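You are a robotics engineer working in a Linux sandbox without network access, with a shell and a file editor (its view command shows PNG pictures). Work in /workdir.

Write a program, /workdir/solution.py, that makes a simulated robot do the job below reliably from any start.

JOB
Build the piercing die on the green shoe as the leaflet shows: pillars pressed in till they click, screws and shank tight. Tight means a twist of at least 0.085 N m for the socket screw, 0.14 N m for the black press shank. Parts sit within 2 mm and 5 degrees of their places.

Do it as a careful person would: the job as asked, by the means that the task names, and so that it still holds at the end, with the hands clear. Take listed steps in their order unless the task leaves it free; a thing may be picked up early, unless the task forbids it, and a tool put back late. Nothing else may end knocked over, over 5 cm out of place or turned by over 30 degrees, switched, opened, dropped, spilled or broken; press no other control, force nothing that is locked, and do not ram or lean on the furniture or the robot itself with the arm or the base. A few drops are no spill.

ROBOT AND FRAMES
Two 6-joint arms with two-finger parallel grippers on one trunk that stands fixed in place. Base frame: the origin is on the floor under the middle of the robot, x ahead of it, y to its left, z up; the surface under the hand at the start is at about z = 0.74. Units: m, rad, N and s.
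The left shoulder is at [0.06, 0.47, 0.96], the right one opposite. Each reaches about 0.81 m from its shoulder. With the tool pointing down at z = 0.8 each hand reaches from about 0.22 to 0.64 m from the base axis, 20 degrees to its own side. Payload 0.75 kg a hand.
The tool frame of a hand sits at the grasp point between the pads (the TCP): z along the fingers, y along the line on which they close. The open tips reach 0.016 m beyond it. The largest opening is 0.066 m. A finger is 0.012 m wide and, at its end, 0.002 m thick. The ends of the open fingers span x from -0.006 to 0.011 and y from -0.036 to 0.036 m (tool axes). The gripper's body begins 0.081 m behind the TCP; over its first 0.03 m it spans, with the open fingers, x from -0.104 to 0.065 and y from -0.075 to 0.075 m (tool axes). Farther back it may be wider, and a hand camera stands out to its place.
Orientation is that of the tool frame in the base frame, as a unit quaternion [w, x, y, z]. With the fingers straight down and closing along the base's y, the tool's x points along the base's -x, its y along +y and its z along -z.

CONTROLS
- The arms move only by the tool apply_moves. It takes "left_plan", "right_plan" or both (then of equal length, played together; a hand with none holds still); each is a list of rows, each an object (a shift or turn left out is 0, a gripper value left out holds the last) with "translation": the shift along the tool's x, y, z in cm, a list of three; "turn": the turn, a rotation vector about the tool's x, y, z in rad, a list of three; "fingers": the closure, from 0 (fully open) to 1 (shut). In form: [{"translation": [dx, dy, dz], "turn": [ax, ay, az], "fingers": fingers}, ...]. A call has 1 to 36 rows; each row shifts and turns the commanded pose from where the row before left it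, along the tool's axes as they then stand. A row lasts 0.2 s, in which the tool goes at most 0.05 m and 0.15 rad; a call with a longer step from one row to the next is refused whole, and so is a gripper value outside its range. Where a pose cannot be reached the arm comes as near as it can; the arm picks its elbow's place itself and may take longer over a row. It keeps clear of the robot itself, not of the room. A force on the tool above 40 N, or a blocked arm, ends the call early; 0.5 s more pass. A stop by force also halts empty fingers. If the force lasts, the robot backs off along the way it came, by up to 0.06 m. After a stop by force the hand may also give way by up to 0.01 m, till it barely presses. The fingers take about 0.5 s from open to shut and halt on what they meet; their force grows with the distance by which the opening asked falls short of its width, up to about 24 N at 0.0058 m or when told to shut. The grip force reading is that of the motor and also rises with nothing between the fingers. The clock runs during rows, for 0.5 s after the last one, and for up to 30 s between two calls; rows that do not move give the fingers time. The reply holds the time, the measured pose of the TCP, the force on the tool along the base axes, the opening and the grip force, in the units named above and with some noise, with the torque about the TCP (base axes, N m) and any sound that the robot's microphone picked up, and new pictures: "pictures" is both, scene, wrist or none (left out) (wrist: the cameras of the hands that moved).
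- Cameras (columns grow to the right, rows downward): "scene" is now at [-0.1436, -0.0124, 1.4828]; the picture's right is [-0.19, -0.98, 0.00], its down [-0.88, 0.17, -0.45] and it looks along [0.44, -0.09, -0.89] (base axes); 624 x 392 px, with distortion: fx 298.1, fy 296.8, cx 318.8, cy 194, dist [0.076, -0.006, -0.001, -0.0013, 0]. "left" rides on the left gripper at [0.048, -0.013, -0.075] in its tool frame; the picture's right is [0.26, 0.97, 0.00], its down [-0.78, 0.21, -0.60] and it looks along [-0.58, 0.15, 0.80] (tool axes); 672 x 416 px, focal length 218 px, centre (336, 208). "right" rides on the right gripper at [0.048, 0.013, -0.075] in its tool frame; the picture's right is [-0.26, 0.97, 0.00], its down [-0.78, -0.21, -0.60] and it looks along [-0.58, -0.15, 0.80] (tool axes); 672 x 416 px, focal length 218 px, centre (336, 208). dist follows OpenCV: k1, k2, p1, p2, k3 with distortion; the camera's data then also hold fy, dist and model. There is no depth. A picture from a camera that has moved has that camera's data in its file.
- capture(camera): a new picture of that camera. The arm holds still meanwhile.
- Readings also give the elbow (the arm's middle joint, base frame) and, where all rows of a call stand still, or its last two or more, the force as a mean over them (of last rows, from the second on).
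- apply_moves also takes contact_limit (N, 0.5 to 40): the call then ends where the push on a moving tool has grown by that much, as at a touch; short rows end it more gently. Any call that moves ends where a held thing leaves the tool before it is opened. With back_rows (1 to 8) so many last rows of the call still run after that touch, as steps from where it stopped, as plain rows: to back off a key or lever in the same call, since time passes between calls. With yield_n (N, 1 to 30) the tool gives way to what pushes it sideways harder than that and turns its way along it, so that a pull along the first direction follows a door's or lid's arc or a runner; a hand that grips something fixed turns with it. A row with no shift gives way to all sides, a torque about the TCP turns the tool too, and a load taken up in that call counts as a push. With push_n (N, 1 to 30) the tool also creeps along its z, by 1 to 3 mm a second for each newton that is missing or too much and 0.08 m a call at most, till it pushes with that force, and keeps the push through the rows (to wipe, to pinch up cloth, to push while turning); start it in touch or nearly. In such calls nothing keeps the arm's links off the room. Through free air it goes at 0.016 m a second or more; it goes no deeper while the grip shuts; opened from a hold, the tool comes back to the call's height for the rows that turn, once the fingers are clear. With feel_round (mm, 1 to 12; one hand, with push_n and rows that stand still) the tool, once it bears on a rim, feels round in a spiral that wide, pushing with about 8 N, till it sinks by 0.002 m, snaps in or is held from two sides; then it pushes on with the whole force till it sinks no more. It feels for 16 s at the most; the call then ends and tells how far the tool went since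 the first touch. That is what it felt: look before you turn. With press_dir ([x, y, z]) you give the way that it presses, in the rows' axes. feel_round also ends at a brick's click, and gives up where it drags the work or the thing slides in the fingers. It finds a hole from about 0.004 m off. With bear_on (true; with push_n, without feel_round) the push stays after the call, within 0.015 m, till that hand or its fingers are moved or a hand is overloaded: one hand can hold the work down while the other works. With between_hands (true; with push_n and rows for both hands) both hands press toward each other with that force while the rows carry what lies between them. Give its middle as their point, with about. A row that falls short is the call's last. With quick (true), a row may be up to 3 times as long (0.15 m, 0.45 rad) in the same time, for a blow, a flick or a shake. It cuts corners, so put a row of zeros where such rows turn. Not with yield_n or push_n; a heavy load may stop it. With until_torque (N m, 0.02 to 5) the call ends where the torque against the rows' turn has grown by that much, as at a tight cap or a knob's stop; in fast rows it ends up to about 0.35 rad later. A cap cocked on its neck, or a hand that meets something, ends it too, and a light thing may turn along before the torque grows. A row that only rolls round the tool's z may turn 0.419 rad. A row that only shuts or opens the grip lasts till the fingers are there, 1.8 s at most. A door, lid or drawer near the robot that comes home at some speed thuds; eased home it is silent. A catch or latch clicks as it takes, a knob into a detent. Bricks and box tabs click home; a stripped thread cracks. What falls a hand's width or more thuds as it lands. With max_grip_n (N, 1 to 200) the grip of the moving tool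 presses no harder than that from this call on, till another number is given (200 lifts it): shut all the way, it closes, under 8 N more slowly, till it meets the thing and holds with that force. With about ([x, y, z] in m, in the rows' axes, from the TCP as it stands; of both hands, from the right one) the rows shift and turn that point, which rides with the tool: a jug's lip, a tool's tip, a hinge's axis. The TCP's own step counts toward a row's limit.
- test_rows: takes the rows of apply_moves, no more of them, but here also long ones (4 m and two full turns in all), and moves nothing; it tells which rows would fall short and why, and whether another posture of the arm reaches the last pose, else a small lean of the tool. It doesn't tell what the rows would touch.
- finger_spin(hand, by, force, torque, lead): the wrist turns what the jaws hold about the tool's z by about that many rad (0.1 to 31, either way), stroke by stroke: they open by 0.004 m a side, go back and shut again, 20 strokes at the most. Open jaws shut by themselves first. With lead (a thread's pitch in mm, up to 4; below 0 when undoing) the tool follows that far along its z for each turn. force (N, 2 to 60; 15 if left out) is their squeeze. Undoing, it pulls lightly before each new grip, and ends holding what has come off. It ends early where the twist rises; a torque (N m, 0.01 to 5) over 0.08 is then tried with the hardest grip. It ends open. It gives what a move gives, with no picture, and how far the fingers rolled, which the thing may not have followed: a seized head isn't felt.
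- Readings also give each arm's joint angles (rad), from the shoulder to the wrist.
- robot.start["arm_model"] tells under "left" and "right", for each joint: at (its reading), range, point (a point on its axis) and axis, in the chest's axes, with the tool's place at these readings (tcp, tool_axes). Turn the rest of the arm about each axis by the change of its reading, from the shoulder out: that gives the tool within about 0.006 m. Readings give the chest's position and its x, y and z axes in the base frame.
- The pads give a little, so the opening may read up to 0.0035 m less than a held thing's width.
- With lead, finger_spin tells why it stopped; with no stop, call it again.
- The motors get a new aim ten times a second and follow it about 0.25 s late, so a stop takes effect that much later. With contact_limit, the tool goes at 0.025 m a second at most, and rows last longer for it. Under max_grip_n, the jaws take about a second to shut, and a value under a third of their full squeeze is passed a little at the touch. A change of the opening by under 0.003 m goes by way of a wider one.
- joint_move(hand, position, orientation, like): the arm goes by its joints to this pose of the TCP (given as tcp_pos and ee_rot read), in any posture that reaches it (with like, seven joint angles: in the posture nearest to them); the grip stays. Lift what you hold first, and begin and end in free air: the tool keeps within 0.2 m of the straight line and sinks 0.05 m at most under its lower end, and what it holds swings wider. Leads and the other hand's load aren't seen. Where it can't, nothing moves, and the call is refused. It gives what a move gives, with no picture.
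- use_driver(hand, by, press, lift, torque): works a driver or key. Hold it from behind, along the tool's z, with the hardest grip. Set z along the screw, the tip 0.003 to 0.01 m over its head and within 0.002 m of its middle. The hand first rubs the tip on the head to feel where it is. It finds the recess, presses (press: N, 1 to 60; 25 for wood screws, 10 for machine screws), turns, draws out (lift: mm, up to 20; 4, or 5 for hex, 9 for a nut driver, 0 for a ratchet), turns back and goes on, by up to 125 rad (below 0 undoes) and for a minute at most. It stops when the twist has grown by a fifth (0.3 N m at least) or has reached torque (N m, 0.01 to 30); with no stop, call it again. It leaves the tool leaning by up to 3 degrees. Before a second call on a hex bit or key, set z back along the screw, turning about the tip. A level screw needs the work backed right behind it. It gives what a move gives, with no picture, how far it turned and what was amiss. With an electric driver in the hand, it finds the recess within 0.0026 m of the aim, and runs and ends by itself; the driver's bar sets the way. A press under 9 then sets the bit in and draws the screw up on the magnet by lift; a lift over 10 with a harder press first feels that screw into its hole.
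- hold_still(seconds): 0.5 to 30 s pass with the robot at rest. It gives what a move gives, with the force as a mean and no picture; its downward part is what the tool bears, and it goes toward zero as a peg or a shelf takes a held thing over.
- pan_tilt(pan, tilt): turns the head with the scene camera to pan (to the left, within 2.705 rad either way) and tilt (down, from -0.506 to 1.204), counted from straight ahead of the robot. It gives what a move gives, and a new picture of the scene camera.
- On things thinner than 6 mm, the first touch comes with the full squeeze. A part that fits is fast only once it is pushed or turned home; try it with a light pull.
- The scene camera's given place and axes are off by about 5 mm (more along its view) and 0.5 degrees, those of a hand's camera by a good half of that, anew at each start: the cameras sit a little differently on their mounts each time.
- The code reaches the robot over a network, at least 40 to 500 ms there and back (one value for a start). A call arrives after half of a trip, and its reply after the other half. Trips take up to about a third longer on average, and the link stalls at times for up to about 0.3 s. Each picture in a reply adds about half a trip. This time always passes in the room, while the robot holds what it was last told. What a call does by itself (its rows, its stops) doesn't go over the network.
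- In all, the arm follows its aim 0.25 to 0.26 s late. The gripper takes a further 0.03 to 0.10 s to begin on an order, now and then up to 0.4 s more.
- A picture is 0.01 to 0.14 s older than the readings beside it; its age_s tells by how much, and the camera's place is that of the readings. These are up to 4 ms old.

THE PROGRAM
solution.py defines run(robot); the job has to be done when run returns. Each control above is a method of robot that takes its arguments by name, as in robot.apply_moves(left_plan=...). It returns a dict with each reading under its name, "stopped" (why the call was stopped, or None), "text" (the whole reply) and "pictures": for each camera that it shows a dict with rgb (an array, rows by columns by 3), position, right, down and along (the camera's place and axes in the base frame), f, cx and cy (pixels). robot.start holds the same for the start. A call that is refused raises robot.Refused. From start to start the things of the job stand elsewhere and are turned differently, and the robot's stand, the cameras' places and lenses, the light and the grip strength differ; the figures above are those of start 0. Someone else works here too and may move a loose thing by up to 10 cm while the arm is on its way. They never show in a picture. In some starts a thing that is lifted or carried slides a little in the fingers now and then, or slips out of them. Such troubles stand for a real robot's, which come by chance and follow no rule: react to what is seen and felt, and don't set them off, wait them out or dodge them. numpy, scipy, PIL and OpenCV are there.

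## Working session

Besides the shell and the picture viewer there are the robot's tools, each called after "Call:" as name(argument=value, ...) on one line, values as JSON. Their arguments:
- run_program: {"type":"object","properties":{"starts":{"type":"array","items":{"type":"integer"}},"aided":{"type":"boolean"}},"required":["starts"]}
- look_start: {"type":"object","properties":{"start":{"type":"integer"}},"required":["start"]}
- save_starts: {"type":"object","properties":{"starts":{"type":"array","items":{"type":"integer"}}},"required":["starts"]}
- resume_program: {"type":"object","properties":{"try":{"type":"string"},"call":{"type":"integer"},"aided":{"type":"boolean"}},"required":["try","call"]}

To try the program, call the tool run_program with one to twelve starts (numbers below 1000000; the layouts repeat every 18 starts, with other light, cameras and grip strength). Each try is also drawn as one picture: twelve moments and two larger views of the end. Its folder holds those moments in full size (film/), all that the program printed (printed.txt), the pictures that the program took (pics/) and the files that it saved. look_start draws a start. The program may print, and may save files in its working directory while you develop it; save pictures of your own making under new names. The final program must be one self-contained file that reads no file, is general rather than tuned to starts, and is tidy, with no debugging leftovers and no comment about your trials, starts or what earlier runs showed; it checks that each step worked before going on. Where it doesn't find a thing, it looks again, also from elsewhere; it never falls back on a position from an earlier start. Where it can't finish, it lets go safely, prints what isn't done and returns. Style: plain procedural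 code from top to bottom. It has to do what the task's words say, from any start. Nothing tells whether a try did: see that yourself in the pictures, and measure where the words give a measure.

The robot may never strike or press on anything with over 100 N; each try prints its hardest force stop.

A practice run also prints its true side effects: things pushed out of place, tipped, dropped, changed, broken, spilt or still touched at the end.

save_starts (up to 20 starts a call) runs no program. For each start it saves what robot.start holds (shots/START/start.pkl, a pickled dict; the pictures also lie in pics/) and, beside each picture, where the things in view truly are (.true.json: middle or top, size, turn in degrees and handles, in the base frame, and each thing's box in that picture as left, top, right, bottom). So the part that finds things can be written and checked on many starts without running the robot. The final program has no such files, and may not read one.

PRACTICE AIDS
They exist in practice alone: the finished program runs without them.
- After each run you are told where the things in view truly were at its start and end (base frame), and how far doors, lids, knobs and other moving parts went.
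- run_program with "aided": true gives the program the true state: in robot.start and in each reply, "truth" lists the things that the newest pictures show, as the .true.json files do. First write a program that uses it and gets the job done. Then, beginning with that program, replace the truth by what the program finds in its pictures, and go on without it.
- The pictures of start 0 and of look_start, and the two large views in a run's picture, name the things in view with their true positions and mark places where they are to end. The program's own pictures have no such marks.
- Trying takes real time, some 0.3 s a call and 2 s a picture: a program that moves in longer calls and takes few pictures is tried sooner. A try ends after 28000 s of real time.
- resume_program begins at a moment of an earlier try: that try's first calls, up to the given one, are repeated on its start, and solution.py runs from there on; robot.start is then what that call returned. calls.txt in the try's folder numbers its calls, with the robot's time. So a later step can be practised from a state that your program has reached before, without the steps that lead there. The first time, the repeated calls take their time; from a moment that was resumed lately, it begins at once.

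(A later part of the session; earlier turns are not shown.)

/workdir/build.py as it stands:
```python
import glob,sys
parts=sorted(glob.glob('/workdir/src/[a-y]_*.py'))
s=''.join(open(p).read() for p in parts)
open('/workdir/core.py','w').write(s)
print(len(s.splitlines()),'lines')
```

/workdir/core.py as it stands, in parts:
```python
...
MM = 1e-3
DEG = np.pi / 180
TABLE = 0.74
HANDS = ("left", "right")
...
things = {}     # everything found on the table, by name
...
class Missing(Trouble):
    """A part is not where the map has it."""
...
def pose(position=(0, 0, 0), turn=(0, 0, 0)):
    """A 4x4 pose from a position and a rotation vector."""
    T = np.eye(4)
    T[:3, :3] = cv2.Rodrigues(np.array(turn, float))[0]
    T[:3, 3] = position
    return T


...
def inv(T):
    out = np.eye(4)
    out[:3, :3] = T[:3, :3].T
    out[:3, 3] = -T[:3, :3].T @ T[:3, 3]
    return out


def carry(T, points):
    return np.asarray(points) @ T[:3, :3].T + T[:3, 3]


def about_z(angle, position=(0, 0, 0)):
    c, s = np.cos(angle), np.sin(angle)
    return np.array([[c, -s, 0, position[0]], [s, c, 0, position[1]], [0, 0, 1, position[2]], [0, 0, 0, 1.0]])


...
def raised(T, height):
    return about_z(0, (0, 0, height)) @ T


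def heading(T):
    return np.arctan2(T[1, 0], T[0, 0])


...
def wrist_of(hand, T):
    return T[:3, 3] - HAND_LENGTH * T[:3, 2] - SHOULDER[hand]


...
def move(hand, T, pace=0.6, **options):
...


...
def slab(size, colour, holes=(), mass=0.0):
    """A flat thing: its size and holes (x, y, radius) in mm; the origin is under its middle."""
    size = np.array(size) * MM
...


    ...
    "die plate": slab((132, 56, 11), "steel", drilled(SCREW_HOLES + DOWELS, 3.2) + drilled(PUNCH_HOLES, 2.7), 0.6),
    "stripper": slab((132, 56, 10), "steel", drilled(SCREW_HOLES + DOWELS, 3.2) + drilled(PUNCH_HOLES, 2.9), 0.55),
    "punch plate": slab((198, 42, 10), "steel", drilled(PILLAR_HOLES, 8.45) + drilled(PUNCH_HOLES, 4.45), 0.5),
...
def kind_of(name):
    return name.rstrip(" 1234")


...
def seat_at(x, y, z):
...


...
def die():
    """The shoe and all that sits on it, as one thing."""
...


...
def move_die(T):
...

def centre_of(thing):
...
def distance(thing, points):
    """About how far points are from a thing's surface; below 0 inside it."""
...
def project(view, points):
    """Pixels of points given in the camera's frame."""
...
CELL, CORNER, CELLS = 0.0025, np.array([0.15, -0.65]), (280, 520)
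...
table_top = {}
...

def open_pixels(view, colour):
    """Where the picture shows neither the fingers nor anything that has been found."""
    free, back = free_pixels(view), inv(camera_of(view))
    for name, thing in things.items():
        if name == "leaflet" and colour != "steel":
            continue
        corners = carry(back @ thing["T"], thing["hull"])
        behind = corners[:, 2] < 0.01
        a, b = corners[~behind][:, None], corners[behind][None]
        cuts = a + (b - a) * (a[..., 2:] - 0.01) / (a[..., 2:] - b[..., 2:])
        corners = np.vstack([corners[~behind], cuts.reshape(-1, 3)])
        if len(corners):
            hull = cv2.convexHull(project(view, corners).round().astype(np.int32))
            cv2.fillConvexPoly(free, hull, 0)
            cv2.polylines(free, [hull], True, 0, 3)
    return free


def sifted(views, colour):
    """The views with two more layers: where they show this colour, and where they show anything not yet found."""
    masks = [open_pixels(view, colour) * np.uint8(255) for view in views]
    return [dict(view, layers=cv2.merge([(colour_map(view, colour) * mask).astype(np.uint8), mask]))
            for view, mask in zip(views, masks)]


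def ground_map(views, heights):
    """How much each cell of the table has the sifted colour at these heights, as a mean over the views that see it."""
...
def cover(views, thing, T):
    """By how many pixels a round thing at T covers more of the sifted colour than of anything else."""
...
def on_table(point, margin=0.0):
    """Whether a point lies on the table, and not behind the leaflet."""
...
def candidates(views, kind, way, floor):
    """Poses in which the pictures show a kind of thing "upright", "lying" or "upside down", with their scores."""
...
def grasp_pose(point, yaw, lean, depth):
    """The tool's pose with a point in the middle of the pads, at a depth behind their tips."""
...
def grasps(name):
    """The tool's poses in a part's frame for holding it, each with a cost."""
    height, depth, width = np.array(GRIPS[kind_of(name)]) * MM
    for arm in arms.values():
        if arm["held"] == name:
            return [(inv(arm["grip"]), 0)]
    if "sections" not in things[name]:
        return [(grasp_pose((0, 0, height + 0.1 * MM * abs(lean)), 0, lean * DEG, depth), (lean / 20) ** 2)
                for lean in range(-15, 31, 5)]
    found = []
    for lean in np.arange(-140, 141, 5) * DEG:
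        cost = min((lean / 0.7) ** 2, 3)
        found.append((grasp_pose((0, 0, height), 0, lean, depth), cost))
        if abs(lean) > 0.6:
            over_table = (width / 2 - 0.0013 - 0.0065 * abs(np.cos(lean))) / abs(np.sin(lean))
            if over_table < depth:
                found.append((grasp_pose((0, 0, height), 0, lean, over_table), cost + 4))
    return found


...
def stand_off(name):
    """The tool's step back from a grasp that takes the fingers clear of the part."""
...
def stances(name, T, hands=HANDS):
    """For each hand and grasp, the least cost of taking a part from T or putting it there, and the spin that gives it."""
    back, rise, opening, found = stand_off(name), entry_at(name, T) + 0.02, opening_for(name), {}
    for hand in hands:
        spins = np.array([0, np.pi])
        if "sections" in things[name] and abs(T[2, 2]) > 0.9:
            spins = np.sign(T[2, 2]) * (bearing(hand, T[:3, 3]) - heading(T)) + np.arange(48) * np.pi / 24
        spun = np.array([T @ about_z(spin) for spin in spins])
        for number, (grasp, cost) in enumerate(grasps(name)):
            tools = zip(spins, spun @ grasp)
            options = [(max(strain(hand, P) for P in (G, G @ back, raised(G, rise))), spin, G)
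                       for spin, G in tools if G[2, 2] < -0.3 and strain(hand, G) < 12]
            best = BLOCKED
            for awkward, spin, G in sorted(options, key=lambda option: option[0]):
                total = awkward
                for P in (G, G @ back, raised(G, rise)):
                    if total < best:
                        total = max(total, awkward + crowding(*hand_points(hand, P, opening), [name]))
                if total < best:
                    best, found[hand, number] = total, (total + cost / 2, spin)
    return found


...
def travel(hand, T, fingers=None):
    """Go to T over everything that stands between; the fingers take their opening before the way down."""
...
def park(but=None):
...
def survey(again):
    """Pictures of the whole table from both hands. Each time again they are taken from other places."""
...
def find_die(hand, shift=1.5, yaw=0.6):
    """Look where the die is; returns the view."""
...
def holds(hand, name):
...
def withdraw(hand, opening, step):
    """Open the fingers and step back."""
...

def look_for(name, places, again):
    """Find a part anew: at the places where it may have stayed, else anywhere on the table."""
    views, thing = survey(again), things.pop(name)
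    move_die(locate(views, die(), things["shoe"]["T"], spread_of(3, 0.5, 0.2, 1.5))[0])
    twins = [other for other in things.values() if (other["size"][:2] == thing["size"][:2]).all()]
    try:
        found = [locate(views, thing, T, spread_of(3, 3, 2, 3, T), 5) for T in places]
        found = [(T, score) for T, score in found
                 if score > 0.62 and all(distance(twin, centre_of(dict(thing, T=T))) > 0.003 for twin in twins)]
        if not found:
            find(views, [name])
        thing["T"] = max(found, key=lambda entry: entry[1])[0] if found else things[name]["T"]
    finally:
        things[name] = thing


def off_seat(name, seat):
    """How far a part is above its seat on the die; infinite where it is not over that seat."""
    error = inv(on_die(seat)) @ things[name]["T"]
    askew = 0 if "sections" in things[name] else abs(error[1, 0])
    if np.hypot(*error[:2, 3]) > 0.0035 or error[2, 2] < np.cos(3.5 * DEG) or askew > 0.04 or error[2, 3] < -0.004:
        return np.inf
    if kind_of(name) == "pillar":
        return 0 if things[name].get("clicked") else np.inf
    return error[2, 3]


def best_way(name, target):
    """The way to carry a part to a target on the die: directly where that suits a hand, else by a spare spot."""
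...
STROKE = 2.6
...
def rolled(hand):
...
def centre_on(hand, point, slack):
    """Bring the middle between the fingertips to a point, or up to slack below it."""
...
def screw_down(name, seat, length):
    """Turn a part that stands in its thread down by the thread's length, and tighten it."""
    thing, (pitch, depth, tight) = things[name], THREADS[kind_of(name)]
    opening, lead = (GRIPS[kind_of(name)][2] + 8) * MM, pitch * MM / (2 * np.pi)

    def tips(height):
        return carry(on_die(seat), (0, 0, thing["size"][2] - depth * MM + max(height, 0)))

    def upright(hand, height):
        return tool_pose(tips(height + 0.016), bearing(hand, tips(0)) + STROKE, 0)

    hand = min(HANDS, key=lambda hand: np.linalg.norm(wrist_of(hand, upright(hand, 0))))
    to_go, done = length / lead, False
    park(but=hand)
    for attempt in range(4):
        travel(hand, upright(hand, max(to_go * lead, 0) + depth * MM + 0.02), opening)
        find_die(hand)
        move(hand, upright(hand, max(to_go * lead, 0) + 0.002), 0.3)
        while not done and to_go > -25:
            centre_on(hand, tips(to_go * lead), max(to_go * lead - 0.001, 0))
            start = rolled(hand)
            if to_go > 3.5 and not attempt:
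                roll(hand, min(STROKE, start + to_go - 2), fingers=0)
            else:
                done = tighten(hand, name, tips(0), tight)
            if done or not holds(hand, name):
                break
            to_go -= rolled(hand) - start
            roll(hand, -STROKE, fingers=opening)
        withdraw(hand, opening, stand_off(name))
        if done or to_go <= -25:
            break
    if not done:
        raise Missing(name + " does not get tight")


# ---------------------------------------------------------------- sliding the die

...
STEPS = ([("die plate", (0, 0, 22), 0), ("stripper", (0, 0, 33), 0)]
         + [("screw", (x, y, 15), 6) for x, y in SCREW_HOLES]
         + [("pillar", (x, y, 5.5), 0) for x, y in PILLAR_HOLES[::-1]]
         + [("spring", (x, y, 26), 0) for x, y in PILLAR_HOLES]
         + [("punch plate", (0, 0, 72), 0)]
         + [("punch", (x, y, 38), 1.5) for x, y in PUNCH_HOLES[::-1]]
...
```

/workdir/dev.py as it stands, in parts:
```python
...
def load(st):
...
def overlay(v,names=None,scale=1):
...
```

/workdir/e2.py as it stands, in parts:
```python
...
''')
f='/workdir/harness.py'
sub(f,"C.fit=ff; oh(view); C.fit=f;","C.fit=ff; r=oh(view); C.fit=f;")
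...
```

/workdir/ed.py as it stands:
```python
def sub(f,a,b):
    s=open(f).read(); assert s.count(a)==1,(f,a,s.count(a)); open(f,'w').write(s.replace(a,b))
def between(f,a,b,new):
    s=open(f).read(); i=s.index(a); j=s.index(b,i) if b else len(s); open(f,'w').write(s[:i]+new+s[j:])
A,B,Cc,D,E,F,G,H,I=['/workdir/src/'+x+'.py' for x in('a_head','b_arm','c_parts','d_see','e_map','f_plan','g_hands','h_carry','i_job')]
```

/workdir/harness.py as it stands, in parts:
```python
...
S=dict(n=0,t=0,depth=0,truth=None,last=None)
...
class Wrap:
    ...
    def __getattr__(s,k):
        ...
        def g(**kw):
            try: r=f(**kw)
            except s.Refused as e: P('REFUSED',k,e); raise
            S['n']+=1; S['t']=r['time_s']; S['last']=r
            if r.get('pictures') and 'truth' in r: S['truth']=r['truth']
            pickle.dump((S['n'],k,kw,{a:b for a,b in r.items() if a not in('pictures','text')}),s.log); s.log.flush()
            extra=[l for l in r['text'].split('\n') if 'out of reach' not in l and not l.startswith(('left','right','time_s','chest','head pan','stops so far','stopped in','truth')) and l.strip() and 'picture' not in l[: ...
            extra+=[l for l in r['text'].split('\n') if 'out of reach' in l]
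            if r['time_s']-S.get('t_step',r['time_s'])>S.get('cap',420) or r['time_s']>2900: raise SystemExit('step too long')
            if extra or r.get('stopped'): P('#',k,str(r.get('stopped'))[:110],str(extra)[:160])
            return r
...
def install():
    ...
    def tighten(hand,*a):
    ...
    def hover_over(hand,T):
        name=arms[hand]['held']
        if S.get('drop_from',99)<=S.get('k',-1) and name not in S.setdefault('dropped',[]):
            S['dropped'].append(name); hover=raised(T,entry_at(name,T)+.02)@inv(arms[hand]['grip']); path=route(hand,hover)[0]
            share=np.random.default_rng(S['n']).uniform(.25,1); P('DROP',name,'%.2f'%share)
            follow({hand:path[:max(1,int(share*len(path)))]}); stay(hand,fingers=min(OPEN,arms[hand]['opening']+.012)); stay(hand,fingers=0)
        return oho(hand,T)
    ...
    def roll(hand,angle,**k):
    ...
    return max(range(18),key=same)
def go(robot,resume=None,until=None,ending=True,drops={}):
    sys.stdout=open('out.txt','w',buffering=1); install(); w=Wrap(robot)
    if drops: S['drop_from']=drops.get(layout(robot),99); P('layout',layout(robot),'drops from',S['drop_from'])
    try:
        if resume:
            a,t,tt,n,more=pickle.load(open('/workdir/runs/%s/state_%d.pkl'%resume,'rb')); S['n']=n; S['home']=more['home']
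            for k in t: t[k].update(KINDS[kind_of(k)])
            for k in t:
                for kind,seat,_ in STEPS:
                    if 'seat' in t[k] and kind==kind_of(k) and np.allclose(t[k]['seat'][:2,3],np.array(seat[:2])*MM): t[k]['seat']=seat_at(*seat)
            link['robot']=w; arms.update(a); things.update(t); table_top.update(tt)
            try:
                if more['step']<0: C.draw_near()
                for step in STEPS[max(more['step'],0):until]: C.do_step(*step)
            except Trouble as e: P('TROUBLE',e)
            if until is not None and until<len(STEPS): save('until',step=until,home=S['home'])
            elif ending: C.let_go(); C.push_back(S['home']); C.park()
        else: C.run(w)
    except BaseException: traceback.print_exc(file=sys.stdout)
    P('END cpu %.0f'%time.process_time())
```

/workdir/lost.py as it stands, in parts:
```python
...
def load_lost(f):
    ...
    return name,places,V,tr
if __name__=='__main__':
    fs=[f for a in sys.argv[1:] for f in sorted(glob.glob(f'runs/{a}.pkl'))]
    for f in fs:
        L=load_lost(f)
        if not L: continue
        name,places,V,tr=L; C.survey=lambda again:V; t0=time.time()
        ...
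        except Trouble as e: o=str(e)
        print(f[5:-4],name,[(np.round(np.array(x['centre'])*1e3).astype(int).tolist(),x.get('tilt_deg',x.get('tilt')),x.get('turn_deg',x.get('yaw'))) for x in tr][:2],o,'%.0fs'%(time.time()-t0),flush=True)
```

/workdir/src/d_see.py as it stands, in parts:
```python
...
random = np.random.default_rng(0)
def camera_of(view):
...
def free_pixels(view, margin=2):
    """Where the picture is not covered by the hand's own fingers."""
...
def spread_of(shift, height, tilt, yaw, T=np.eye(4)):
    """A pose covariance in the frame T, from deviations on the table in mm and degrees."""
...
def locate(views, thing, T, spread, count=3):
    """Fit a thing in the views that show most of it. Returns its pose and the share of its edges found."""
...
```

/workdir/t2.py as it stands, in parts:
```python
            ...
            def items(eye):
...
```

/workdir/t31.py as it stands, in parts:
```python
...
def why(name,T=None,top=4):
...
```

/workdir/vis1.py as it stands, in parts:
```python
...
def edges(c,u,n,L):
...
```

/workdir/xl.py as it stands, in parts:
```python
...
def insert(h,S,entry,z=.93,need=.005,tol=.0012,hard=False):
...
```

```bash
cd /workdir && cat > t36.py <<'E'
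from lost import *
for f in [f for a in sys.argv[1:] for f in sorted(glob.glob(f'runs/{a}.pkl'))]:
    name,places,V,tr=load_lost(f); thing=things.pop(name); W=sifted(V,thing['colour']); print(name,tr[0]['centre'],on_table(tr[0]['centre'],.01),table_top['rim'][:,0].min(0),table_top['rim'][:,0].max(0))
    for way in('upright','lying'):
        for T,s in candidates(W,kind_of(name),way,TABLE): print('  ',way,np.round(centre_of(dict(thing,T=T))*1e3),'%.2f'%s, '%.0f'%cover(W,thing,T))
E
python t36.py '034_start77/lost_363' '034_start79/lost_543' '034_start81/lost_295'
```

```text
screw 1 [0.367, -0.408, 0.744] True [ 0.28 -0.65] [0.83 0.54]
   upright [622. 162. 757.] 0.38 -37
   upright [299. -15. 757.] 0.44 8
   upright [300. -38. 757.] 0.37 -15
   upright [558. 295. 757.] 0.28 -64
   upright [580. 252. 757.] 0.25 -24
   upright [595. 223. 757.] 0.32 -36
   lying [628. 167. 745.] 0.53 149
   lying [637. 150. 745.] 0.62 94
   lying [573. 282. 745.] 0.59 26
   lying [579. 272. 744.] 0.67 14
   lying [601. 230. 744.] 0.54 9
   lying [622. 186. 745.] 0.58 46
spring 1 [0.391, 0.502, 0.753] True [ 0.18 -0.56] [0.7  0.63]
   upright [400. 484. 763.] 0.35 -842
   upright [382. 497. 763.] 0.34 -874
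   upright [395. 467. 763.] 0.40 -968
   lying [394. 507. 753.] 0.54 19
pillar 1 [0.437, 0.087, 0.75] True [ 0.24 -0.62] [0.75 0.58]
   upright [370.  90. 795.] 0.21 -587
   upright [ 720. -158.  795.] 0.22 -1676
   upright [ 738. -153.  795.] 0.25 -834
   upright [415. 125. 795.] 0.28 -2874
   upright [371.  72. 795.] 0.38 -843
   upright [418. 108. 795.] 0.24 -3692
   lying [437.  89. 750.] 0.60 4927
```

```bash
cd /workdir && python - <<'E'
from ed import *
sub(Cc,'"stripper": slab((132, 56, 10), "steel"','"stripper": slab((132, 56, 10), "dark"')
sub(E,'''def open_pixels(view, colour):
    """Where the picture shows neither the fingers nor anything that has been found."""
    free, back = free_pixels(view), inv(camera_of(view))
    for name, thing in things.items():
        if name == "leaflet" and colour != "steel":
            continue
''','''def open_pixels(view, known):
    """Where the picture shows neither the fingers nor any of the known things."""
    free, back = free_pixels(view), inv(camera_of(view))
    for thing in known:
''')
sub(E,'''def sifted(views, colour):
    """The views with two more layers: where they show this colour, and where they show anything not yet found."""
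    masks = [open_pixels(view, colour) * np.uint8(255) for view in views]
''','''def sifted(views, colour, known=None):
    """The views with two more layers: where they show this colour, and where they show anything not yet known."""
    if known is None:
        known = [thing for name, thing in things.items() if name != "leaflet" or colour == "steel"]
    masks = [open_pixels(view, known) * np.uint8(255) for view in views]
''')
s=open(E).read()
s+='''# ---------------------------------------------------------------- finding a fallen part

LEVELS = 56
GREYS = ("steel", "dark", "white", None)


def footprints(margin):
    """Two maps of the table: how many cells high things stand on it, and where it reaches, up to the leaflet."""
    def cells(points):
        return cv2.convexHull(((points[..., :2] - CORNER) / CELL).round().astype(np.int32))

    heights, area = np.zeros((2, *CELLS[::-1]), np.float32)
    hulls = [carry(thing["T"], thing["hull"]) for name, thing in things.items() if name not in ("leaflet", "base")]
    for hull in sorted(hulls, key=lambda hull: hull[:, 2].max()):
        cv2.fillConvexPoly(heights, cells(hull), (hull[:, 2].max() - TABLE) / CELL)
    cv2.fillConvexPoly(area, cells(table_top["rim"]), 1)
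    behind = carry(things["leaflet"]["T"], [(x, y, 0) for x in (-0.23, 0.23) for y in (-margin, 0.3)])
    return heights, cv2.fillConvexPoly(area, cells(behind), 0)


def filling(thing):
    """Points spread through a thing, counted from its middle."""
    length, width, height = thing["size"]
    if "sections" not in thing:
        return np.array([(x * length, y * width, 0) for x in np.linspace(-0.48, 0.48, 13) for y in np.linspace(-0.45, 0.45, 6)])
    return np.array([(0.7 * radius * np.cos(angle), 0.7 * radius * np.sin(angle), z - height / 2)
                     for radius, low, high in thing["sections"] for z in np.arange(low + 0.5 * MM, high, height / 16)
                     for angle in np.arange(4) * np.pi / 2 + 300 * z])


def fullest_pose(grid, heights, thing):
    """The pose in which a thing fills most of a grid's colour and rests on something; and how much it fills."""
    points, round_ = filling(thing), "sections" in thing
    cells = np.argwhere(grid >= 0.5 * grid.max())
    odds = grid[tuple(cells.T)].astype(float) ** 4 + 1e-9
    middles = np.r_[CORNER, TABLE] + CELL * cells[random.choice(len(cells), 8000, p=odds / odds.sum()), ::-1]
    angles = random.normal(size=(8000, 3)) * [0.35 * (not round_), 0.15 * (not round_), 3]
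    if round_:
        angles[:, 1] = random.choice([0, np.pi / 2 - thing["tip"], np.pi], 8000, p=[0.1, 0.8, 0.1])
    turns = Rotation.from_euler("xyz", angles)
    for scale in 0.7 ** np.arange(10):
        R = turns.as_matrix()
        x, y, z = np.rint((middles[:, None] + points @ R.transpose(0, 2, 1) - np.r_[CORNER, TABLE]) / CELL).astype(int).T
        x, y = x.clip(0, CELLS[0] - 1), y.clip(0, CELLS[1] - 1)
        unlikely = np.maximum(-z.min(0), 0) + np.maximum((z - heights[y, x]).min(0) - 3, 0)
        scores = grid[z.clip(0, LEVELS - 1), y, x].mean(0) - 0.05 * unlikely - np.maximum(0.7 - R[:, 2, 2], 0) * (not round_)
        best = np.repeat(np.argsort(-scores)[:80], 20)
        noise = scale * random.normal(size=(1600, 6)) * (np.arange(1600) % 20 > 0)[:, None]
        middles = middles[best] + 0.1 * thing["size"].max() * noise[:, :3]
        turns = Rotation.from_rotvec(0.25 * noise[:, 3:] * [not round_, not round_, 1]) * turns[best]
    return pose(middles[0], turns[0].as_rotvec()) @ pose((0, 0, -thing["size"][2] / 2)), scores.max()


def fallen_poses(views, thing):
    """Poses in which the pictures show a thing on the table or on other things, scored by colour and by edges."""
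    colour, round_, cells = thing["colour"], "sections" in thing, int(thing["size"].max() / CELL / 2)
    alike = [other for other in things.values() if other["colour"] == colour or {other["colour"], colour} <= set(GREYS)]
    views, (heights, area) = sifted(views, colour, alike * round_), footprints(0.03)
    grid = np.array([ground_map(views, [TABLE + CELL * level]) for level in range(LEVELS)])
    grid = area * (grid - [cv2.GaussianBlur(layer, (0, 0), thing["size"][1] / CELL) for layer in grid])
    grid *= np.arange(LEVELS)[:, None, None] < cv2.dilate(heights, np.ones((cells, cells))) + 2 * cells * round_ + 12
    found = []
    for _ in range(6):
        T, filled = fullest_pose(grid, heights, thing)
        column, row = ((centre_of(dict(thing, T=T))[:2] - CORNER) / CELL).astype(int)
        grid[:, max(row - cells // 2, 0):row + cells // 2, max(column - cells // 2, 0):column + cells // 2] *= 0.3
        lowest = carry(T, thing["hull"])[:, 2].min() - TABLE
        settled = round_ and lowest < 0.006
        if filled > 0.3:
            T = raised(T, -lowest * settled)
            T, score = locate(views, thing, T, spread_of(3, *((0.7, 0.3) if settled else (3, 4)), 4, T), 6)
            found.append((T, score + 0.4 * (filled - 0.4)))
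    return found


'''
open(E,'w').write(s)
between(H,'def look_for(','def off_seat(','''def look_for(name, places, again):
    """Find a part anew: at the places where it may have stayed, else anywhere on the table."""
    views, thing = survey(again), things.pop(name)
    move_die(locate(views, die(), things["shoe"]["T"], spread_of(3, 0.5, 0.2, 1.5))[0])
    twins = [other for other in things.values() if (other["size"][:2] == thing["size"][:2]).all()]

    def believed(found):
        return [(T, score) for T, score in found
                if score > 0.62 and all(distance(twin, centre_of(dict(thing, T=T))) > 0.003 for twin in twins)]

    found = believed(locate(views, thing, T, spread_of(3, 3, 2, 3, T), 5) for T in places)
    if max((score for _, score in found), default=0) < 0.7:
        found += believed(fallen_poses(views, thing))
    things[name] = thing
    if not found:
        raise Missing("not seen: " + name)
    thing["T"] = max(found, key=lambda entry: entry[1])[0]


''')
s=open('lost.py').read()
s=s.replace("if __name__=='__main__':\n","""if __name__=='__main__':
    of=C.fallen_poses; seen=[]
    def ff(v,th): r=of(v,th); seen[:]=sorted([round(float(s),2) for T,s in r])[::-1]; return r
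    C.fallen_poses=ff
""").replace("'%.0fs'%(time.time()-t0),flush=True)","seen,'%.0fs'%(time.time()-t0),flush=True); seen.clear()")
open('lost.py','w').write(s)
E
tail -c 300 src/d_see.py; python build.py; (python lost.py '034_start[0157]*/lost_*' | grep -v "77/lost_[45]" > v/l1.txt &  python lost.py '034_start8*/lost_[1-4]*' > v/l2.txt; wait); cat v/l1.txt v/l2.txt
```

```text
   if result["count"]:
            scores.append(result["score"])
        if result["score"] > 0.45:
            T = result["T"]
            spread = np.linalg.inv(np.linalg.inv(spread) + 0.3 * result["information"]) + spread_of(0.5, 0.3, 0.1, 0.1)
    return T, np.mean(scores) if scores else 0.0


1884 lines
034_start0/lost_33 spring 1 [([269, -109, 763], 0, 69.0)] err [-5. -0. -0.] tilt 180 yaw -167 [0.95, 0.86, 0.83] 17s
034_start12/lost_328 spring 1 [([479, 260, 763], 0, -3.0)] err [ 1.  1. -0.] tilt 0 yaw 150 [1.04, 0.95, 0.9, 0.88] 17s
034_start55/lost_487 punch 2 [([576, 221, 786], 85, 9.0)] err [-0. -1.  1.] tilt 83 yaw 95 [0.7, 0.66, 0.47, 0.46, 0.43, 0.31] 18s
034_start55/lost_518 punch 2 [([576, 221, 786], 85, 9.0)] err [-3. -1.  1.] tilt 84 yaw 97 [0.73, 0.63, 0.44, 0.42, 0.4, 0.4] 20s
034_start55/lost_546 punch 2 [([576, 221, 786], 85, 9.0)] err [-2. -1.  3.] tilt 82 yaw 95 [0.72, 0.59, 0.44, 0.42, 0.42, 0.39] 19s
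034_start75/lost_106 die plate [([311, 212, 766], 1, -83.0)] err [11. -1.  0.] tilt 1 yaw -83 [0.87, 0.63, 0.55, 0.46, 0.43, 0.33] 17s
034_start75/lost_136 die plate [([311, 212, 766], 1, -83.0)] err [11. -1.  2.] tilt 1 yaw -83 [0.95, 0.87, 0.5, 0.47, 0.42, 0.33] 16s
034_start77/lost_113 stripper [([358, -26, 783], 5, -95.0)] err [ 4. -4.  0.] tilt 5 yaw -95 [] 3s
034_start77/lost_178 screw 2 [([514, -150, 757], 0, 51.0)] not seen: screw 2 [0.51, 0.41, 0.04, 0.03, 0.03, 0.03] 14s
034_start77/lost_305 screw 1 [([429, -63, 744], 85, -73.0)] not seen: screw 1 [0.4, 0.04, 0.03, 0.03, 0.01, 0.0] 14s
034_start77/lost_363 screw 1 [([367, -408, 744], 85, 64.0)] not seen: screw 1 [0.59, 0.46, 0.04, 0.03, 0.03, 0.03] 15s
034_start77/lost_393 screw 1 [([367, -408, 744], 85, 64.0)] not seen: screw 1 [0.55, 0.43, 0.04, 0.04, 0.03, 0.03] 14s
034_start78/lost_33 spring 1 [([269, 26, 763], 0, -157.0)] err [-8.  3. -0.] tilt 180 yaw -25 [0.97, 0.88, 0.86, 0.85, 0.84, 0.84] 16s
034_start79/lost_133 screw 2 [([435, -26, 757], 0, -110.0)] err [4. 2. 1.] tilt 0 yaw 14 [0.98, 0.02, 0.02, -0.03] 14s
034_start79/lost_249 screw 1 [([510, -307, 757], 0, -28.0)] err [ 7.  2. -0.] tilt 0 yaw -162 [0.97, 0.05, 0.03, -0.01, -0.02, -0.04] 13s
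034_start79/lost_375 pillar 1 [([435, 177, 750], 93, -169.0)] err [3. 4. 1.] tilt 92 yaw -74 [0.68, 0.6, 0.57, 0.57, 0.56, 0.56] 14s
034_start79/lost_479 pillar 2 [([505, 331, 819], 0, -94.0)] err [3. 3. 0.] tilt 0 yaw -97 [] 2s
034_start79/lost_543 spring 1 [([391, 502, 753], 90, -127.0)] err [ 3.  4. -0.] tilt 90 yaw 143 [0.86, 0.81, 0.75, 0.74, 0.46] 14s
034_start79/lost_573 spring 1 [([391, 502, 753], 90, -127.0)] err [2. 3. 1.] tilt 90 yaw 98 [0.84, 0.82, 0.79, 0.78, 0.77, 0.77] 16s
034_start79/lost_643 spring 2 [([259, 203, 753], 90, 0.0)] err [4. 3. 0.] tilt 90 yaw 90 [0.87, 0.74, 0.47, 0.41] 14s
034_start79/lost_718 punch plate [([269, -199, 765], 0, -76.0)] err [ 5.  2. -0.] tilt 0 yaw 104 [0.96, 0.89, 0.86, 0.85, 0.35] 17s
034_start79/lost_748 punch plate [([269, -199, 765], 0, -76.0)] err [6. 1. 0.] tilt 0 yaw 104 [0.99, 0.91, 0.88, 0.88, 0.38] 18s
034_start81/lost_295 pillar 1 [([437, 87, 750], 93, -169.0)] err [-2.  2.  0.] tilt 93 yaw -74 [0.63, 0.61, 0.6, 0.59, 0.55, 0.52] 17s
034_start81/lost_326 pillar 1 [([437, 87, 750], 93, -169.0)] err [1. 2. 0.] tilt 93 yaw -77 [0.71, 0.63, 0.6, 0.59, 0.59, 0.59] 15s
034_start81/lost_393 pillar 2 [([459, 140, 795], 0, -128.0)] err [0. 2. 0.] tilt 0 yaw 121 [0.78] 14s
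034_start81/lost_458 spring 1 [([546, -238, 753], 90, -171.0)] err [ 3.  3. -0.] tilt 90 yaw -80 [0.87, 0.82, 0.81, 0.77] 16s
034_start81/lost_488 spring 1 [([546, -238, 753], 90, -171.0)] err [3. 3. 0.] tilt 90 yaw -80 [0.86, 0.81, 0.78, 0.76] 17s
034_start82/lost_393 spring 1 [([575, -108, 753], 90, -152.0)] err [ 1. -2.  0.] tilt 90 yaw -62 [0.84, 0.8, 0.76, 0.71, 0.7] 18s
034_start82/lost_423 spring 1 [([575, -108, 753], 90, -152.0)] err [ 1. -3.  0.] tilt 90 yaw -60 [0.84, 0.79, 0.75, 0.69, 0.66] 17s
034_start82/lost_451 spring 1 [([575, -108, 753], 90, -152.0)] err [ 0. -3. -0.] tilt 90 yaw -61 [0.84, 0.77, 0.77, 0.72, 0.67] 18s
034_start82/lost_479 spring 1 [([575, -108, 753], 90, -152.0)] err [ 1. -3. -0.] tilt 90 yaw -61 [0.82, 0.8, 0.77, 0.75, 0.7] 17s
034_start85/lost_102 stripper [([416, 63, 759], 31, -90.0)] err [-3. -3.  0.] tilt 31 yaw 89 [1.02, 0.95, 0.9, 0.81, 0.59, 0.48] 17s
034_start85/lost_133 stripper [([416, 63, 759], 31, -90.0)] err [-4. -3. -0.] tilt 31 yaw -91 [1.03, 0.95, 0.86, 0.78, 0.57, 0.45] 18s
```

```bash
cd /workdir && python - <<'E'
from ed import *
sub(E,'''        angles[:, 1] = random.choice([0, np.pi / 2 - thing["tip"], np.pi], 8000, p=[0.1, 0.8, 0.1])''',
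'''        ways = [0, np.pi / 2 - thing["tip"], np.pi * (len(thing["sections"]) > 1)]
        angles[:, 1] = random.choice(ways, 8000, p=[0.1, 0.8, 0.1])''')
sub(E,'''    grid *= np.arange(LEVELS)[:, None, None] < cv2.dilate(heights, np.ones((cells, cells))) + 2 * cells * round_ + 12
''','''    level = np.arange(LEVELS)[:, None, None]
    grid *= (level >= heights * round_) & (level < cv2.dilate(heights, np.ones((cells, cells))) + 2 * cells * round_ + 12)
''')
E
python build.py; cat > t37.py <<'E'
from lost import *
of=C.fullest_pose
def ff(grid,h,thing):
    T,s=of(grid,h,thing); c=np.rint((np.array(tr[0]['centre'])-np.r_[CORNER,TABLE])/CELL).astype(int)
    print('   at truth %.2f'%grid[max(c[2]-1,0):c[2]+2,c[1]-3:c[1]+4,c[0]-3:c[0]+4].max(),'max %.2f'%grid.max(),np.round(centre_of(dict(thing,T=T))*1e3),'tilt %.0f'%(np.arccos(T[2,2])/DEG),'%.2f'%s,end=''); return T,s
C.fullest_pose=ff; ol=C.locate
def ll(*a): r=ol(*a); print(' edges %.2f'%r[1]); return r
C.locate=ll
for f in [f for a in sys.argv[1:] for f in sorted(glob.glob(f'runs/{a}.pkl'))]:
    name,places,V,tr=load_lost(f); thing=things.pop(name); print('\n',name,tr[0]['centre']); C.fallen_poses(V,thing)
E
python t37.py '034_start77/lost_178' '034_start77/lost_305' '034_start77/lost_363'
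```

```text
1886 lines

 screw 2 [0.514, -0.15, 0.757]
   at truth 0.42 max 0.72 [ 462. -305.  767.] tilt 86 0.38 edges 0.47
   at truth 0.42 max 0.72 [ 467. -285.  769.] tilt 86 0.35 edges 0.50
   at truth 0.42 max 0.72 [ 514. -157.  760.] tilt 180 0.35 edges 0.54
   at truth 0.21 max 0.70 [ 476. -247.  768.] tilt 86 0.34 edges 0.55
   at truth 0.21 max 0.70 [ 456. -328.  767.] tilt 86 0.32 edges 0.50
   at truth 0.21 max 0.70 [628. 163. 744.] tilt 86 0.31 edges 0.52

 screw 1 [0.429, -0.063, 0.744]
   at truth 0.44 max 0.72 [ 462. -308.  767.] tilt 86 0.36 edges 0.45
   at truth 0.44 max 0.72 [ 467. -287.  767.] tilt 86 0.36 edges 0.48
   at truth 0.44 max 0.72 [ 471. -264.  769.] tilt 86 0.34 edges 0.44
   at truth 0.44 max 0.72 [431. -69. 744.] tilt 86 0.33 edges 0.64
   at truth 0.39 max 0.72 [ 477. -243.  767.] tilt 86 0.31 edges 0.52
   at truth 0.39 max 0.72 [ 453. -342.  768.] tilt 86 0.31 edges 0.40

 screw 1 [0.367, -0.408, 0.744]
   at truth 0.76 max 0.76 [ 462. -306.  767.] tilt 86 0.39 edges 0.44
   at truth 0.76 max 0.76 [ 466. -285.  769.] tilt 86 0.36 edges 0.49
   at truth 0.76 max 0.76 [ 472. -263.  767.] tilt 86 0.34 edges 0.45
   at truth 0.76 max 0.76 [ 456. -330.  767.] tilt 86 0.33 edges 0.44
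   at truth 0.76 max 0.76 [ 477. -242.  767.] tilt 86 0.32 edges 0.43
   at truth 0.76 max 0.76 [628. 158. 747.] tilt 86 0.31 edges 0.61
```

```bash
cd /workdir && cat > t38.py <<'E'
from lost import *
name,places,V,tr=load_lost('runs/034_start77/lost_363.pkl'); print(things['leaflet']['T'][:3,3],heading(things['leaflet']['T'])/DEG)
ims=[]
for k in (3,4,15,16):
    v=V[k]; im=overlay(v,['leaflet']); 
    for c in ([.628,.158,.745],[.579,.272,.744]):
        u=project(v,carry(inv(camera_of(v)),c)); cv2.circle(im,tuple(u.astype(int).clip(-999,999)),6,(0,255,255),1)
    ims.append(im)
cv2.imwrite('v/a.png',grid(ims,2))
print([x for x in json.load(open('shots/5/pics/000_scene.true.json')) if 'leaf' in x['name']] if isinstance(json.load(open('shots/5/pics/000_scene.true.json')),list) else [x for x in json.load(open('shots/5/pics/000_scene.true.json'))['things'] if 'leaf' in x['name']])
E
python t38.py
```

```text
[ 0.75 -0.24  0.74] -92.20259816176575
[]
```

View /workdir/v/a.png

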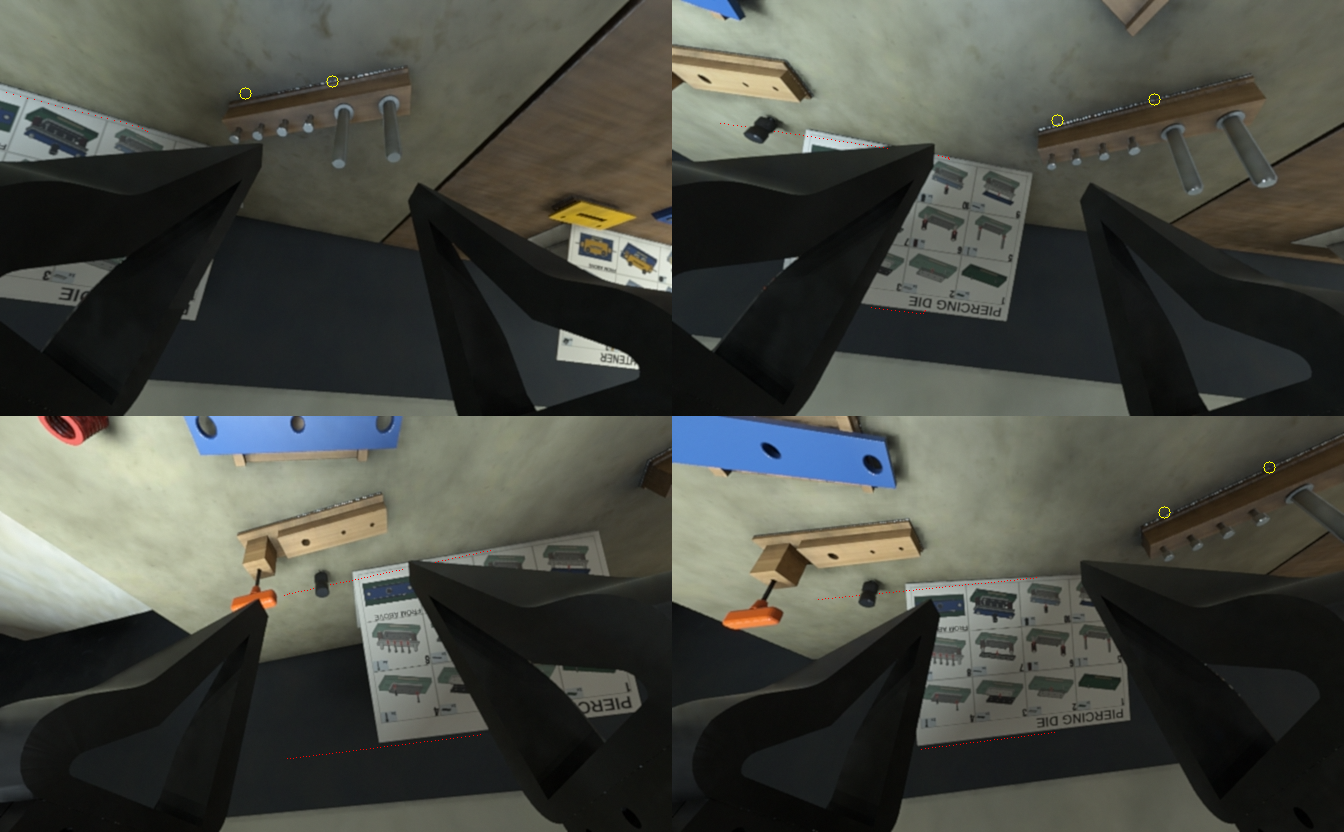

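```bash
cd /workdir && python - <<'E'
from ed import *
sub(E,'''def fallen_poses(views, thing):
    """Poses in which the pictures show a thing on the table or on other things, scored by colour and by edges."""''',
'''def fallen_poses(views, thing, apart):
    """Poses in which the pictures show a thing, apart from all others or anywhere, scored by colour and by edges."""''')
sub(E,'''    views, (heights, area) = sifted(views, colour, alike * round_), footprints(0.03)
''','''    views, (heights, area) = sifted(views, colour, None if apart else alike * round_), footprints()
    if apart:
        area *= cv2.dilate(heights, np.ones((11, 11))) == 0
''')
sub(E,'def footprints(margin):','def footprints():')
sub(E,'for y in (-margin, 0.3)','for y in (-0.02, 0.3)')
sub(E,'grid = np.array([ground_map(views, [TABLE + CELL * level]) for level in range(LEVELS)])','grid = np.array([ground_map(views, [TABLE + CELL * level]) for level in range(2 * cells + 2 if apart else LEVELS)])')
sub(E,'level = np.arange(LEVELS)[:, None, None]','level = np.arange(len(grid))[:, None, None]')
sub(E,'grid[z.clip(0, LEVELS - 1), y, x]','grid[z.clip(0, len(grid) - 1), y, x]')
sub(E,'''        if filled > 0.3:''','''        if filled > 0.25:''')
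sub(E,'score + 0.4 * (filled - 0.4)','score + 0.4 * (filled - 0.3)')
sub(H,'''    if max((score for _, score in found), default=0) < 0.7:
        found += believed(fallen_poses(views, thing))
''','''    for apart in (True, False) if "sections" in thing else (False,):
        if max((score for _, score in found), default=0) < 0.7:
            found += believed(fallen_poses(views, thing, apart))
''')
s=open('lost.py').read().replace("def ff(v,th): r=of(v,th); seen[:]=sorted([round(float(s),2) for T,s in r])[::-1]; return r","def ff(*a): r=of(*a); seen.append(sorted([round(float(s),2) for T,s in r])[::-1]); return r")
open('lost.py','w').write(s)
E
python build.py; (python lost.py '034_start77/lost_[1-4]*' '034_start55/lost_4*' '034_start0/lost*' > v/l1.txt &  python lost.py '034_start79/lost_[1-6]*' '034_start81/lost_[23]*' > v/l2.txt; wait); cat v/l1.txt v/l2.txt
```

```text
1889 lines
034_start77/lost_113 stripper [([358, -26, 783], 5, -95.0)] err [ 4. -4.  0.] tilt 5 yaw -95 [] 3s
034_start77/lost_178 screw 2 [([514, -150, 757], 0, 51.0)] err [ 0. -7.  2.] tilt 175 yaw -161 [[0.62, 0.35, 0.33, 0.3], [0.56, 0.52, 0.51, 0.51, 0.5, 0.48]] 22s
034_start77/lost_305 screw 1 [([429, -63, 744], 85, -73.0)] err [ 2. -6.  1.] tilt 86 yaw 15 [[0.72, 0.36, 0.31, 0.31, 0.31, 0.3]] 9s
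034_start77/lost_363 screw 1 [([367, -408, 744], 85, 64.0)] not seen: screw 1 [[0.29], [0.6, 0.5, 0.48, 0.48, 0.47, 0.43]] 19s
034_start77/lost_393 screw 1 [([367, -408, 744], 85, 64.0)] not seen: screw 1 [[0.34, 0.31], [0.57, 0.53, 0.5, 0.49, 0.46, 0.45]] 22s
034_start77/lost_421 screw 1 [([367, -408, 744], 85, 64.0)] not seen: screw 1 [[0.39, 0.36, 0.32], [0.57, 0.54, 0.51, 0.51, 0.5, 0.47]] 22s
034_start77/lost_449 screw 1 [([367, -408, 744], 85, 64.0)] not seen: screw 1 [[0.37, 0.36, 0.34, 0.32], [0.58, 0.57, 0.5, 0.48, 0.48, 0.47]] 24s
034_start77/lost_477 screw 1 [([367, -408, 744], 85, 64.0)] not seen: screw 1 [[0.34], [0.55, 0.5, 0.5, 0.48, 0.45, 0.41]] 14s
034_start55/lost_487 punch 2 [([576, 221, 786], 85, 9.0)] err [-1. -0.  1.] tilt 83 yaw 96 [[0.39, 0.37, 0.36, 0.36], [0.74, 0.71, 0.68, 0.54, 0.47, 0.47]] 18s
034_start0/lost_33 spring 1 [([269, -109, 763], 0, 69.0)] err [-5. -1. -0.] tilt 0 yaw 154 [[0.99, 0.89, 0.88, 0.84, 0.83, 0.82]] 9s
034_start79/lost_133 screw 2 [([435, -26, 757], 0, -110.0)] err [4. 3. 1.] tilt 1 yaw 104 [[1.0]] 8s
034_start79/lost_249 screw 1 [([510, -307, 757], 0, -28.0)] err [6. 3. 1.] tilt 1 yaw -127 [[1.0]] 7s
034_start79/lost_375 pillar 1 [([435, 177, 750], 93, -169.0)] err [3. 4. 1.] tilt 93 yaw -74 [[0.71, 0.63, 0.6, 0.6, 0.59, 0.59]] 13s
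034_start79/lost_479 pillar 2 [([505, 331, 819], 0, -94.0)] err [3. 3. 0.] tilt 0 yaw -97 [] 3s
034_start79/lost_543 spring 1 [([391, 502, 753], 90, -127.0)] err [ 3.  4. -0.] tilt 90 yaw 142 [[0.9, 0.8, 0.8, 0.75, 0.6, 0.41]] 11s
034_start79/lost_573 spring 1 [([391, 502, 753], 90, -127.0)] err [2. 2. 1.] tilt 90 yaw 97 [[0.87, 0.85, 0.82, 0.8, 0.8, 0.8]] 11s
034_start79/lost_643 spring 2 [([259, 203, 753], 90, 0.0)] err [4. 3. 0.] tilt 90 yaw 91 [[0.87, 0.81, 0.5, 0.46, 0.45, 0.44]] 10s
034_start81/lost_295 pillar 1 [([437, 87, 750], 93, -169.0)] err [-0.  2.  0.] tilt 93 yaw -76 [[0.67, 0.65, 0.64, 0.64, 0.61, 0.59], [0.75, 0.68, 0.64, 0.56, 0.55, 0.55]] 31s
034_start81/lost_326 pillar 1 [([437, 87, 750], 93, -169.0)] err [1. 2. 0.] tilt 93 yaw -77 [[0.75, 0.66, 0.64, 0.63, 0.63, 0.6]] 17s
034_start81/lost_393 pillar 2 [([459, 140, 795], 0, -128.0)] err [0. 2. 0.] tilt 0 yaw 122 [[0.82]] 14s
```

```bash
cd /workdir && python - <<'E'
from ed import *
sub(H,'''    for apart in (True, False) if "sections" in thing else (False,):
''','''    if not found and "sections" in thing:
        found = believed(candidates(sifted(views, thing["colour"]), kind_of(name), "upright", TABLE))
    for apart in (True, False) if "sections" in thing else (False,):
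''')
sub(F,'''        spins = np.array([0, np.pi])
        if "sections" in things[name] and abs(T[2, 2]) > 0.9:''','''        spins = np.arange(0, 2 * np.pi, np.pi / 12 if "sections" in things[name] else np.pi)
        if "sections" in things[name] and abs(T[2, 2]) > 0.9:''')
E
python build.py; cat > t39.py <<'E'
from lost import *
from t31 import why
STEP={k:[s for s in STEPS if s[0]==k] for k in set(s[0] for s in STEPS)}
for f in [f for a in sys.argv[1:] for f in sorted(glob.glob(f'runs/{a}.pkl'))]:
    name,places,V,tr=load_lost(f); C.survey=lambda again:V; cache='v/'+f[5:].replace('/','_')
    if os.path.exists(cache): t=pickle.load(open(cache,'rb')); things.update(t)
    else: C.look_for(name,places,0); pickle.dump(things,open(cache,'wb'))
    n=sum('seat' in t and kind_of(k)==kind_of(name) for k,t in things.items()); _,seat,early=STEP[kind_of(name)][n]
    t0=time.time(); print(f[5:],name,np.round(centre_of(things[name])*1e3),things[name]['T'][:3,2])
    try: w=best_way(name,raised(seat_at(*seat),early*MM)); G=things[name]['T']@about_z(w['spins'][0])@w['grasp']; print('   ',w['hand'],'cost %.1f'%w['cost'],w['seated'],'tool z',G[:3,2],'tool y',G[:3,1],'%.0fs'%(time.time()-t0))
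    except Trouble as e: print('   ',e); why(name,top=2)
E
python t39.py 034_start81/lost_458 034_start82/lost_393 034_start85/lost_102 034_start75/lost_106 034_start79/lost_718 034_start55/lost_487 034_start77/lost_305
```

```text
1891 lines
034_start81/lost_458.pkl spring 1 [ 549. -235.  753.] [-0.16  0.99 -0.  ]
    no hand can get at spring 1
126.9556633447098 right 0 -80 [0.17 0.17 0.17] [126.79   0.     0.  ]
     [('block', np.int64(817), -4), ('shank', np.int64(718), 5)] table 5
     [] table 55
130.37450274059867 right 5 99 [0.19 0.19 0.19] [130.18   0.65   0.21]
     [('block', np.int64(827), -5), ('handle', np.int64(318), 13), ('shank', np.int64(718), 9)] table 5
     [('handle', np.int64(322), 11)] table 54
034_start82/lost_393.pkl spring 1 [ 576. -111.  753.] [-0.48  0.88 -0.  ]
    right cost 22.8 False tool z [ 0.23  0.12 -0.97] tool y [-0.85 -0.46 -0.26] 11s
034_start85/lost_102.pkl stripper [413.  60. 759.] [ 0.52 -0.    0.85]
    no hand can get at stripper
124.5092727748244 left 42 -132 [0.29 0.27 0.28] [124.22   0.     0.  ]
     [] table -1
     [] table 31
127.16051964536837 left 39 -139 [0.34 0.49 0.31] [126.67   0.05   0.  ]
     [] table -2
     [] table 32
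034_start75/lost_106.pkl die plate [322. 211. 766.] [-0.    0.02  1.  ]
    left cost 0.3 True tool z [ 0.   -0.02 -1.  ] tool y [ 0.99  0.12 -0.  ] 0s
034_start79/lost_718.pkl punch plate [ 274. -197.  765.] [ 0.01 -0.    1.  ]
    right cost 2.6 True tool z [-0.05  0.17 -0.98] tool y [-0.97 -0.24  0.01] 0s
034_start55/lost_487.pkl punch 2 [576. 221. 787.] [-0.05  0.99  0.12]
    left cost 8.5 True tool z [ 0.01 -0.31 -0.95] tool y [ 1.    0.05 -0.01] 6s
034_start77/lost_305.pkl screw 1 [431. -69. 744.] [0.96 0.26 0.07]
    right cost 19.5 False tool z [-0.02 -0.   -1.  ] tool y [-0.26  0.97 -0.  ] 31s
```

```bash
cd /workdir && python - <<'E'
from ed import *
sub(F,'''        return [(grasp_pose((0, 0, height + 0.1 * MM * abs(lean)), 0, lean * DEG, depth), (lean / 20) ** 2)
                for lean in range(-15, 31, 5)]''','''        return [(grasp_pose((0, 0, height + (0.1 * abs(lean) + shallow) * MM), 0, lean * DEG, depth),
                 (lean / 20) ** 2 + 3 * shallow) for shallow in (0, 2, 3.5) for lean in range(-15, 31, 5)]''')
between(I,'''    hand = min(HANDS, key=lambda hand: np.linalg.norm(wrist_of(hand, upright(hand, 0))))''','''# ---------------------------------------------------------------- sliding''','''    hand = min(HANDS, key=lambda hand: np.linalg.norm(wrist_of(hand, upright(hand, 0))))
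    to_go, firm = length / lead, 0
    park(but=hand)
    for attempt in range(4):
        travel(hand, upright(hand, max(to_go * lead, 0) + depth * MM + 0.02), opening)
        find_die(hand)
        move(hand, upright(hand, max(to_go * lead, 0) + 0.002), 0.3)
        while to_go > -25:
            centre_on(hand, tips(to_go * lead), max(to_go * lead - 0.001, 0))
            start, back = rolled(hand), -STROKE
            if to_go > 3.5 and not attempt:
                roll(hand, min(STROKE, start + to_go - 2), fingers=0)
            elif tighten(hand, name, tips(0), tight):
                firm += 1
                back += (rolled(hand) + STROKE - 0.45) % (np.pi / 3)       # a fresh grip, on the head's flats
            if firm == 2 or not holds(hand, name):
                break
            to_go -= rolled(hand) - start
            roll(hand, back, fingers=opening)
        withdraw(hand, opening, stand_off(name))
        if firm == 2:
            return
    raise Missing(name + " does not get tight")


''')
sub(I,'''    """Turn a part that stands in its thread down by the thread's length, and tighten it."""''','''    """Turn a part that stands in its thread down by the thread's length, and tighten it twice."""''')
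sub(I,'''        if firm == 2:
            return
    raise Missing''','''        if firm == 2:
            return
        if to_go <= -25:
            break
    raise Missing''')
s=open('harness.py').read()
s=s.replace("""if S.get('drop_from',99)<=S.get('k',-1) and name not in""","""if (S.get('drop_from',99)<=S.get('k',-1) or name in S.get('drop_names',())) and name not in""")
s=s.replace("uniform(.25,1)","uniform(.2,1)").replace("r['time_s']>2900","r['time_s']>3600")
s=s.replace("def go(robot,resume=None,until=None,ending=True,drops={}):\n","def go(robot,resume=None,until=None,ending=True,drops={},names=()):\n    S['drop_names']=names\n")
open('harness.py','w').write(s)
E
python build.py; python t39.py 034_start85/lost_102; python t24.py 2 16 2>&1 | tail -30 | cut -c1-200
```

```text
1893 lines
034_start85/lost_102.pkl stripper [413.  60. 759.] [ 0.52 -0.    0.85]
    left cost 13.7 True tool z [-0.47 -0.42 -0.77] tool y [ 0.85 -0.01 -0.52] 0s
== 2 [0.5  0.05] shift [-0.16 -0.01] [35, 35] ['spring 1', 'spring 2', 'screw 1']
spring 1 l c0.0 lean 0 -> [0.44 0.47] | spring 2 l c0.2 lean 0 -> [0.36 0.4 ] | screw 1 l c0.1 lean -5 -> [0.36 0.5 ] | die plate l c0.5 lean 0 | stripper l c0.3 lean 0 | screw 1 l c0.0 lean -5 | scre
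== 16 [ 0.55 -0.  ] shift [-0.2  0. ] [35, 35] ['spring 1', 'screw 1', 'screw 2']
spring 1 l c0.4 lean 10 -> [0.44 0.45] | screw 1 r c0.2 lean 5 -> [ 0.44 -0.46] | screw 2 r c0.0 lean -5 -> [ 0.36 -0.43] | die plate l c0.6 lean 0 | stripper l c0.5 lean 0 | screw 1 r c0.6 lean 15 | 
```

```bash
cd /workdir && cp core.py v/core_035.py && cat > solution.py <<'E'
import sys; sys.path.insert(0,'/workdir')
import harness
def run(robot): harness.go(robot,names=('die plate','stripper','punch plate','blue plate'))
E
```

```text
(no output)
```

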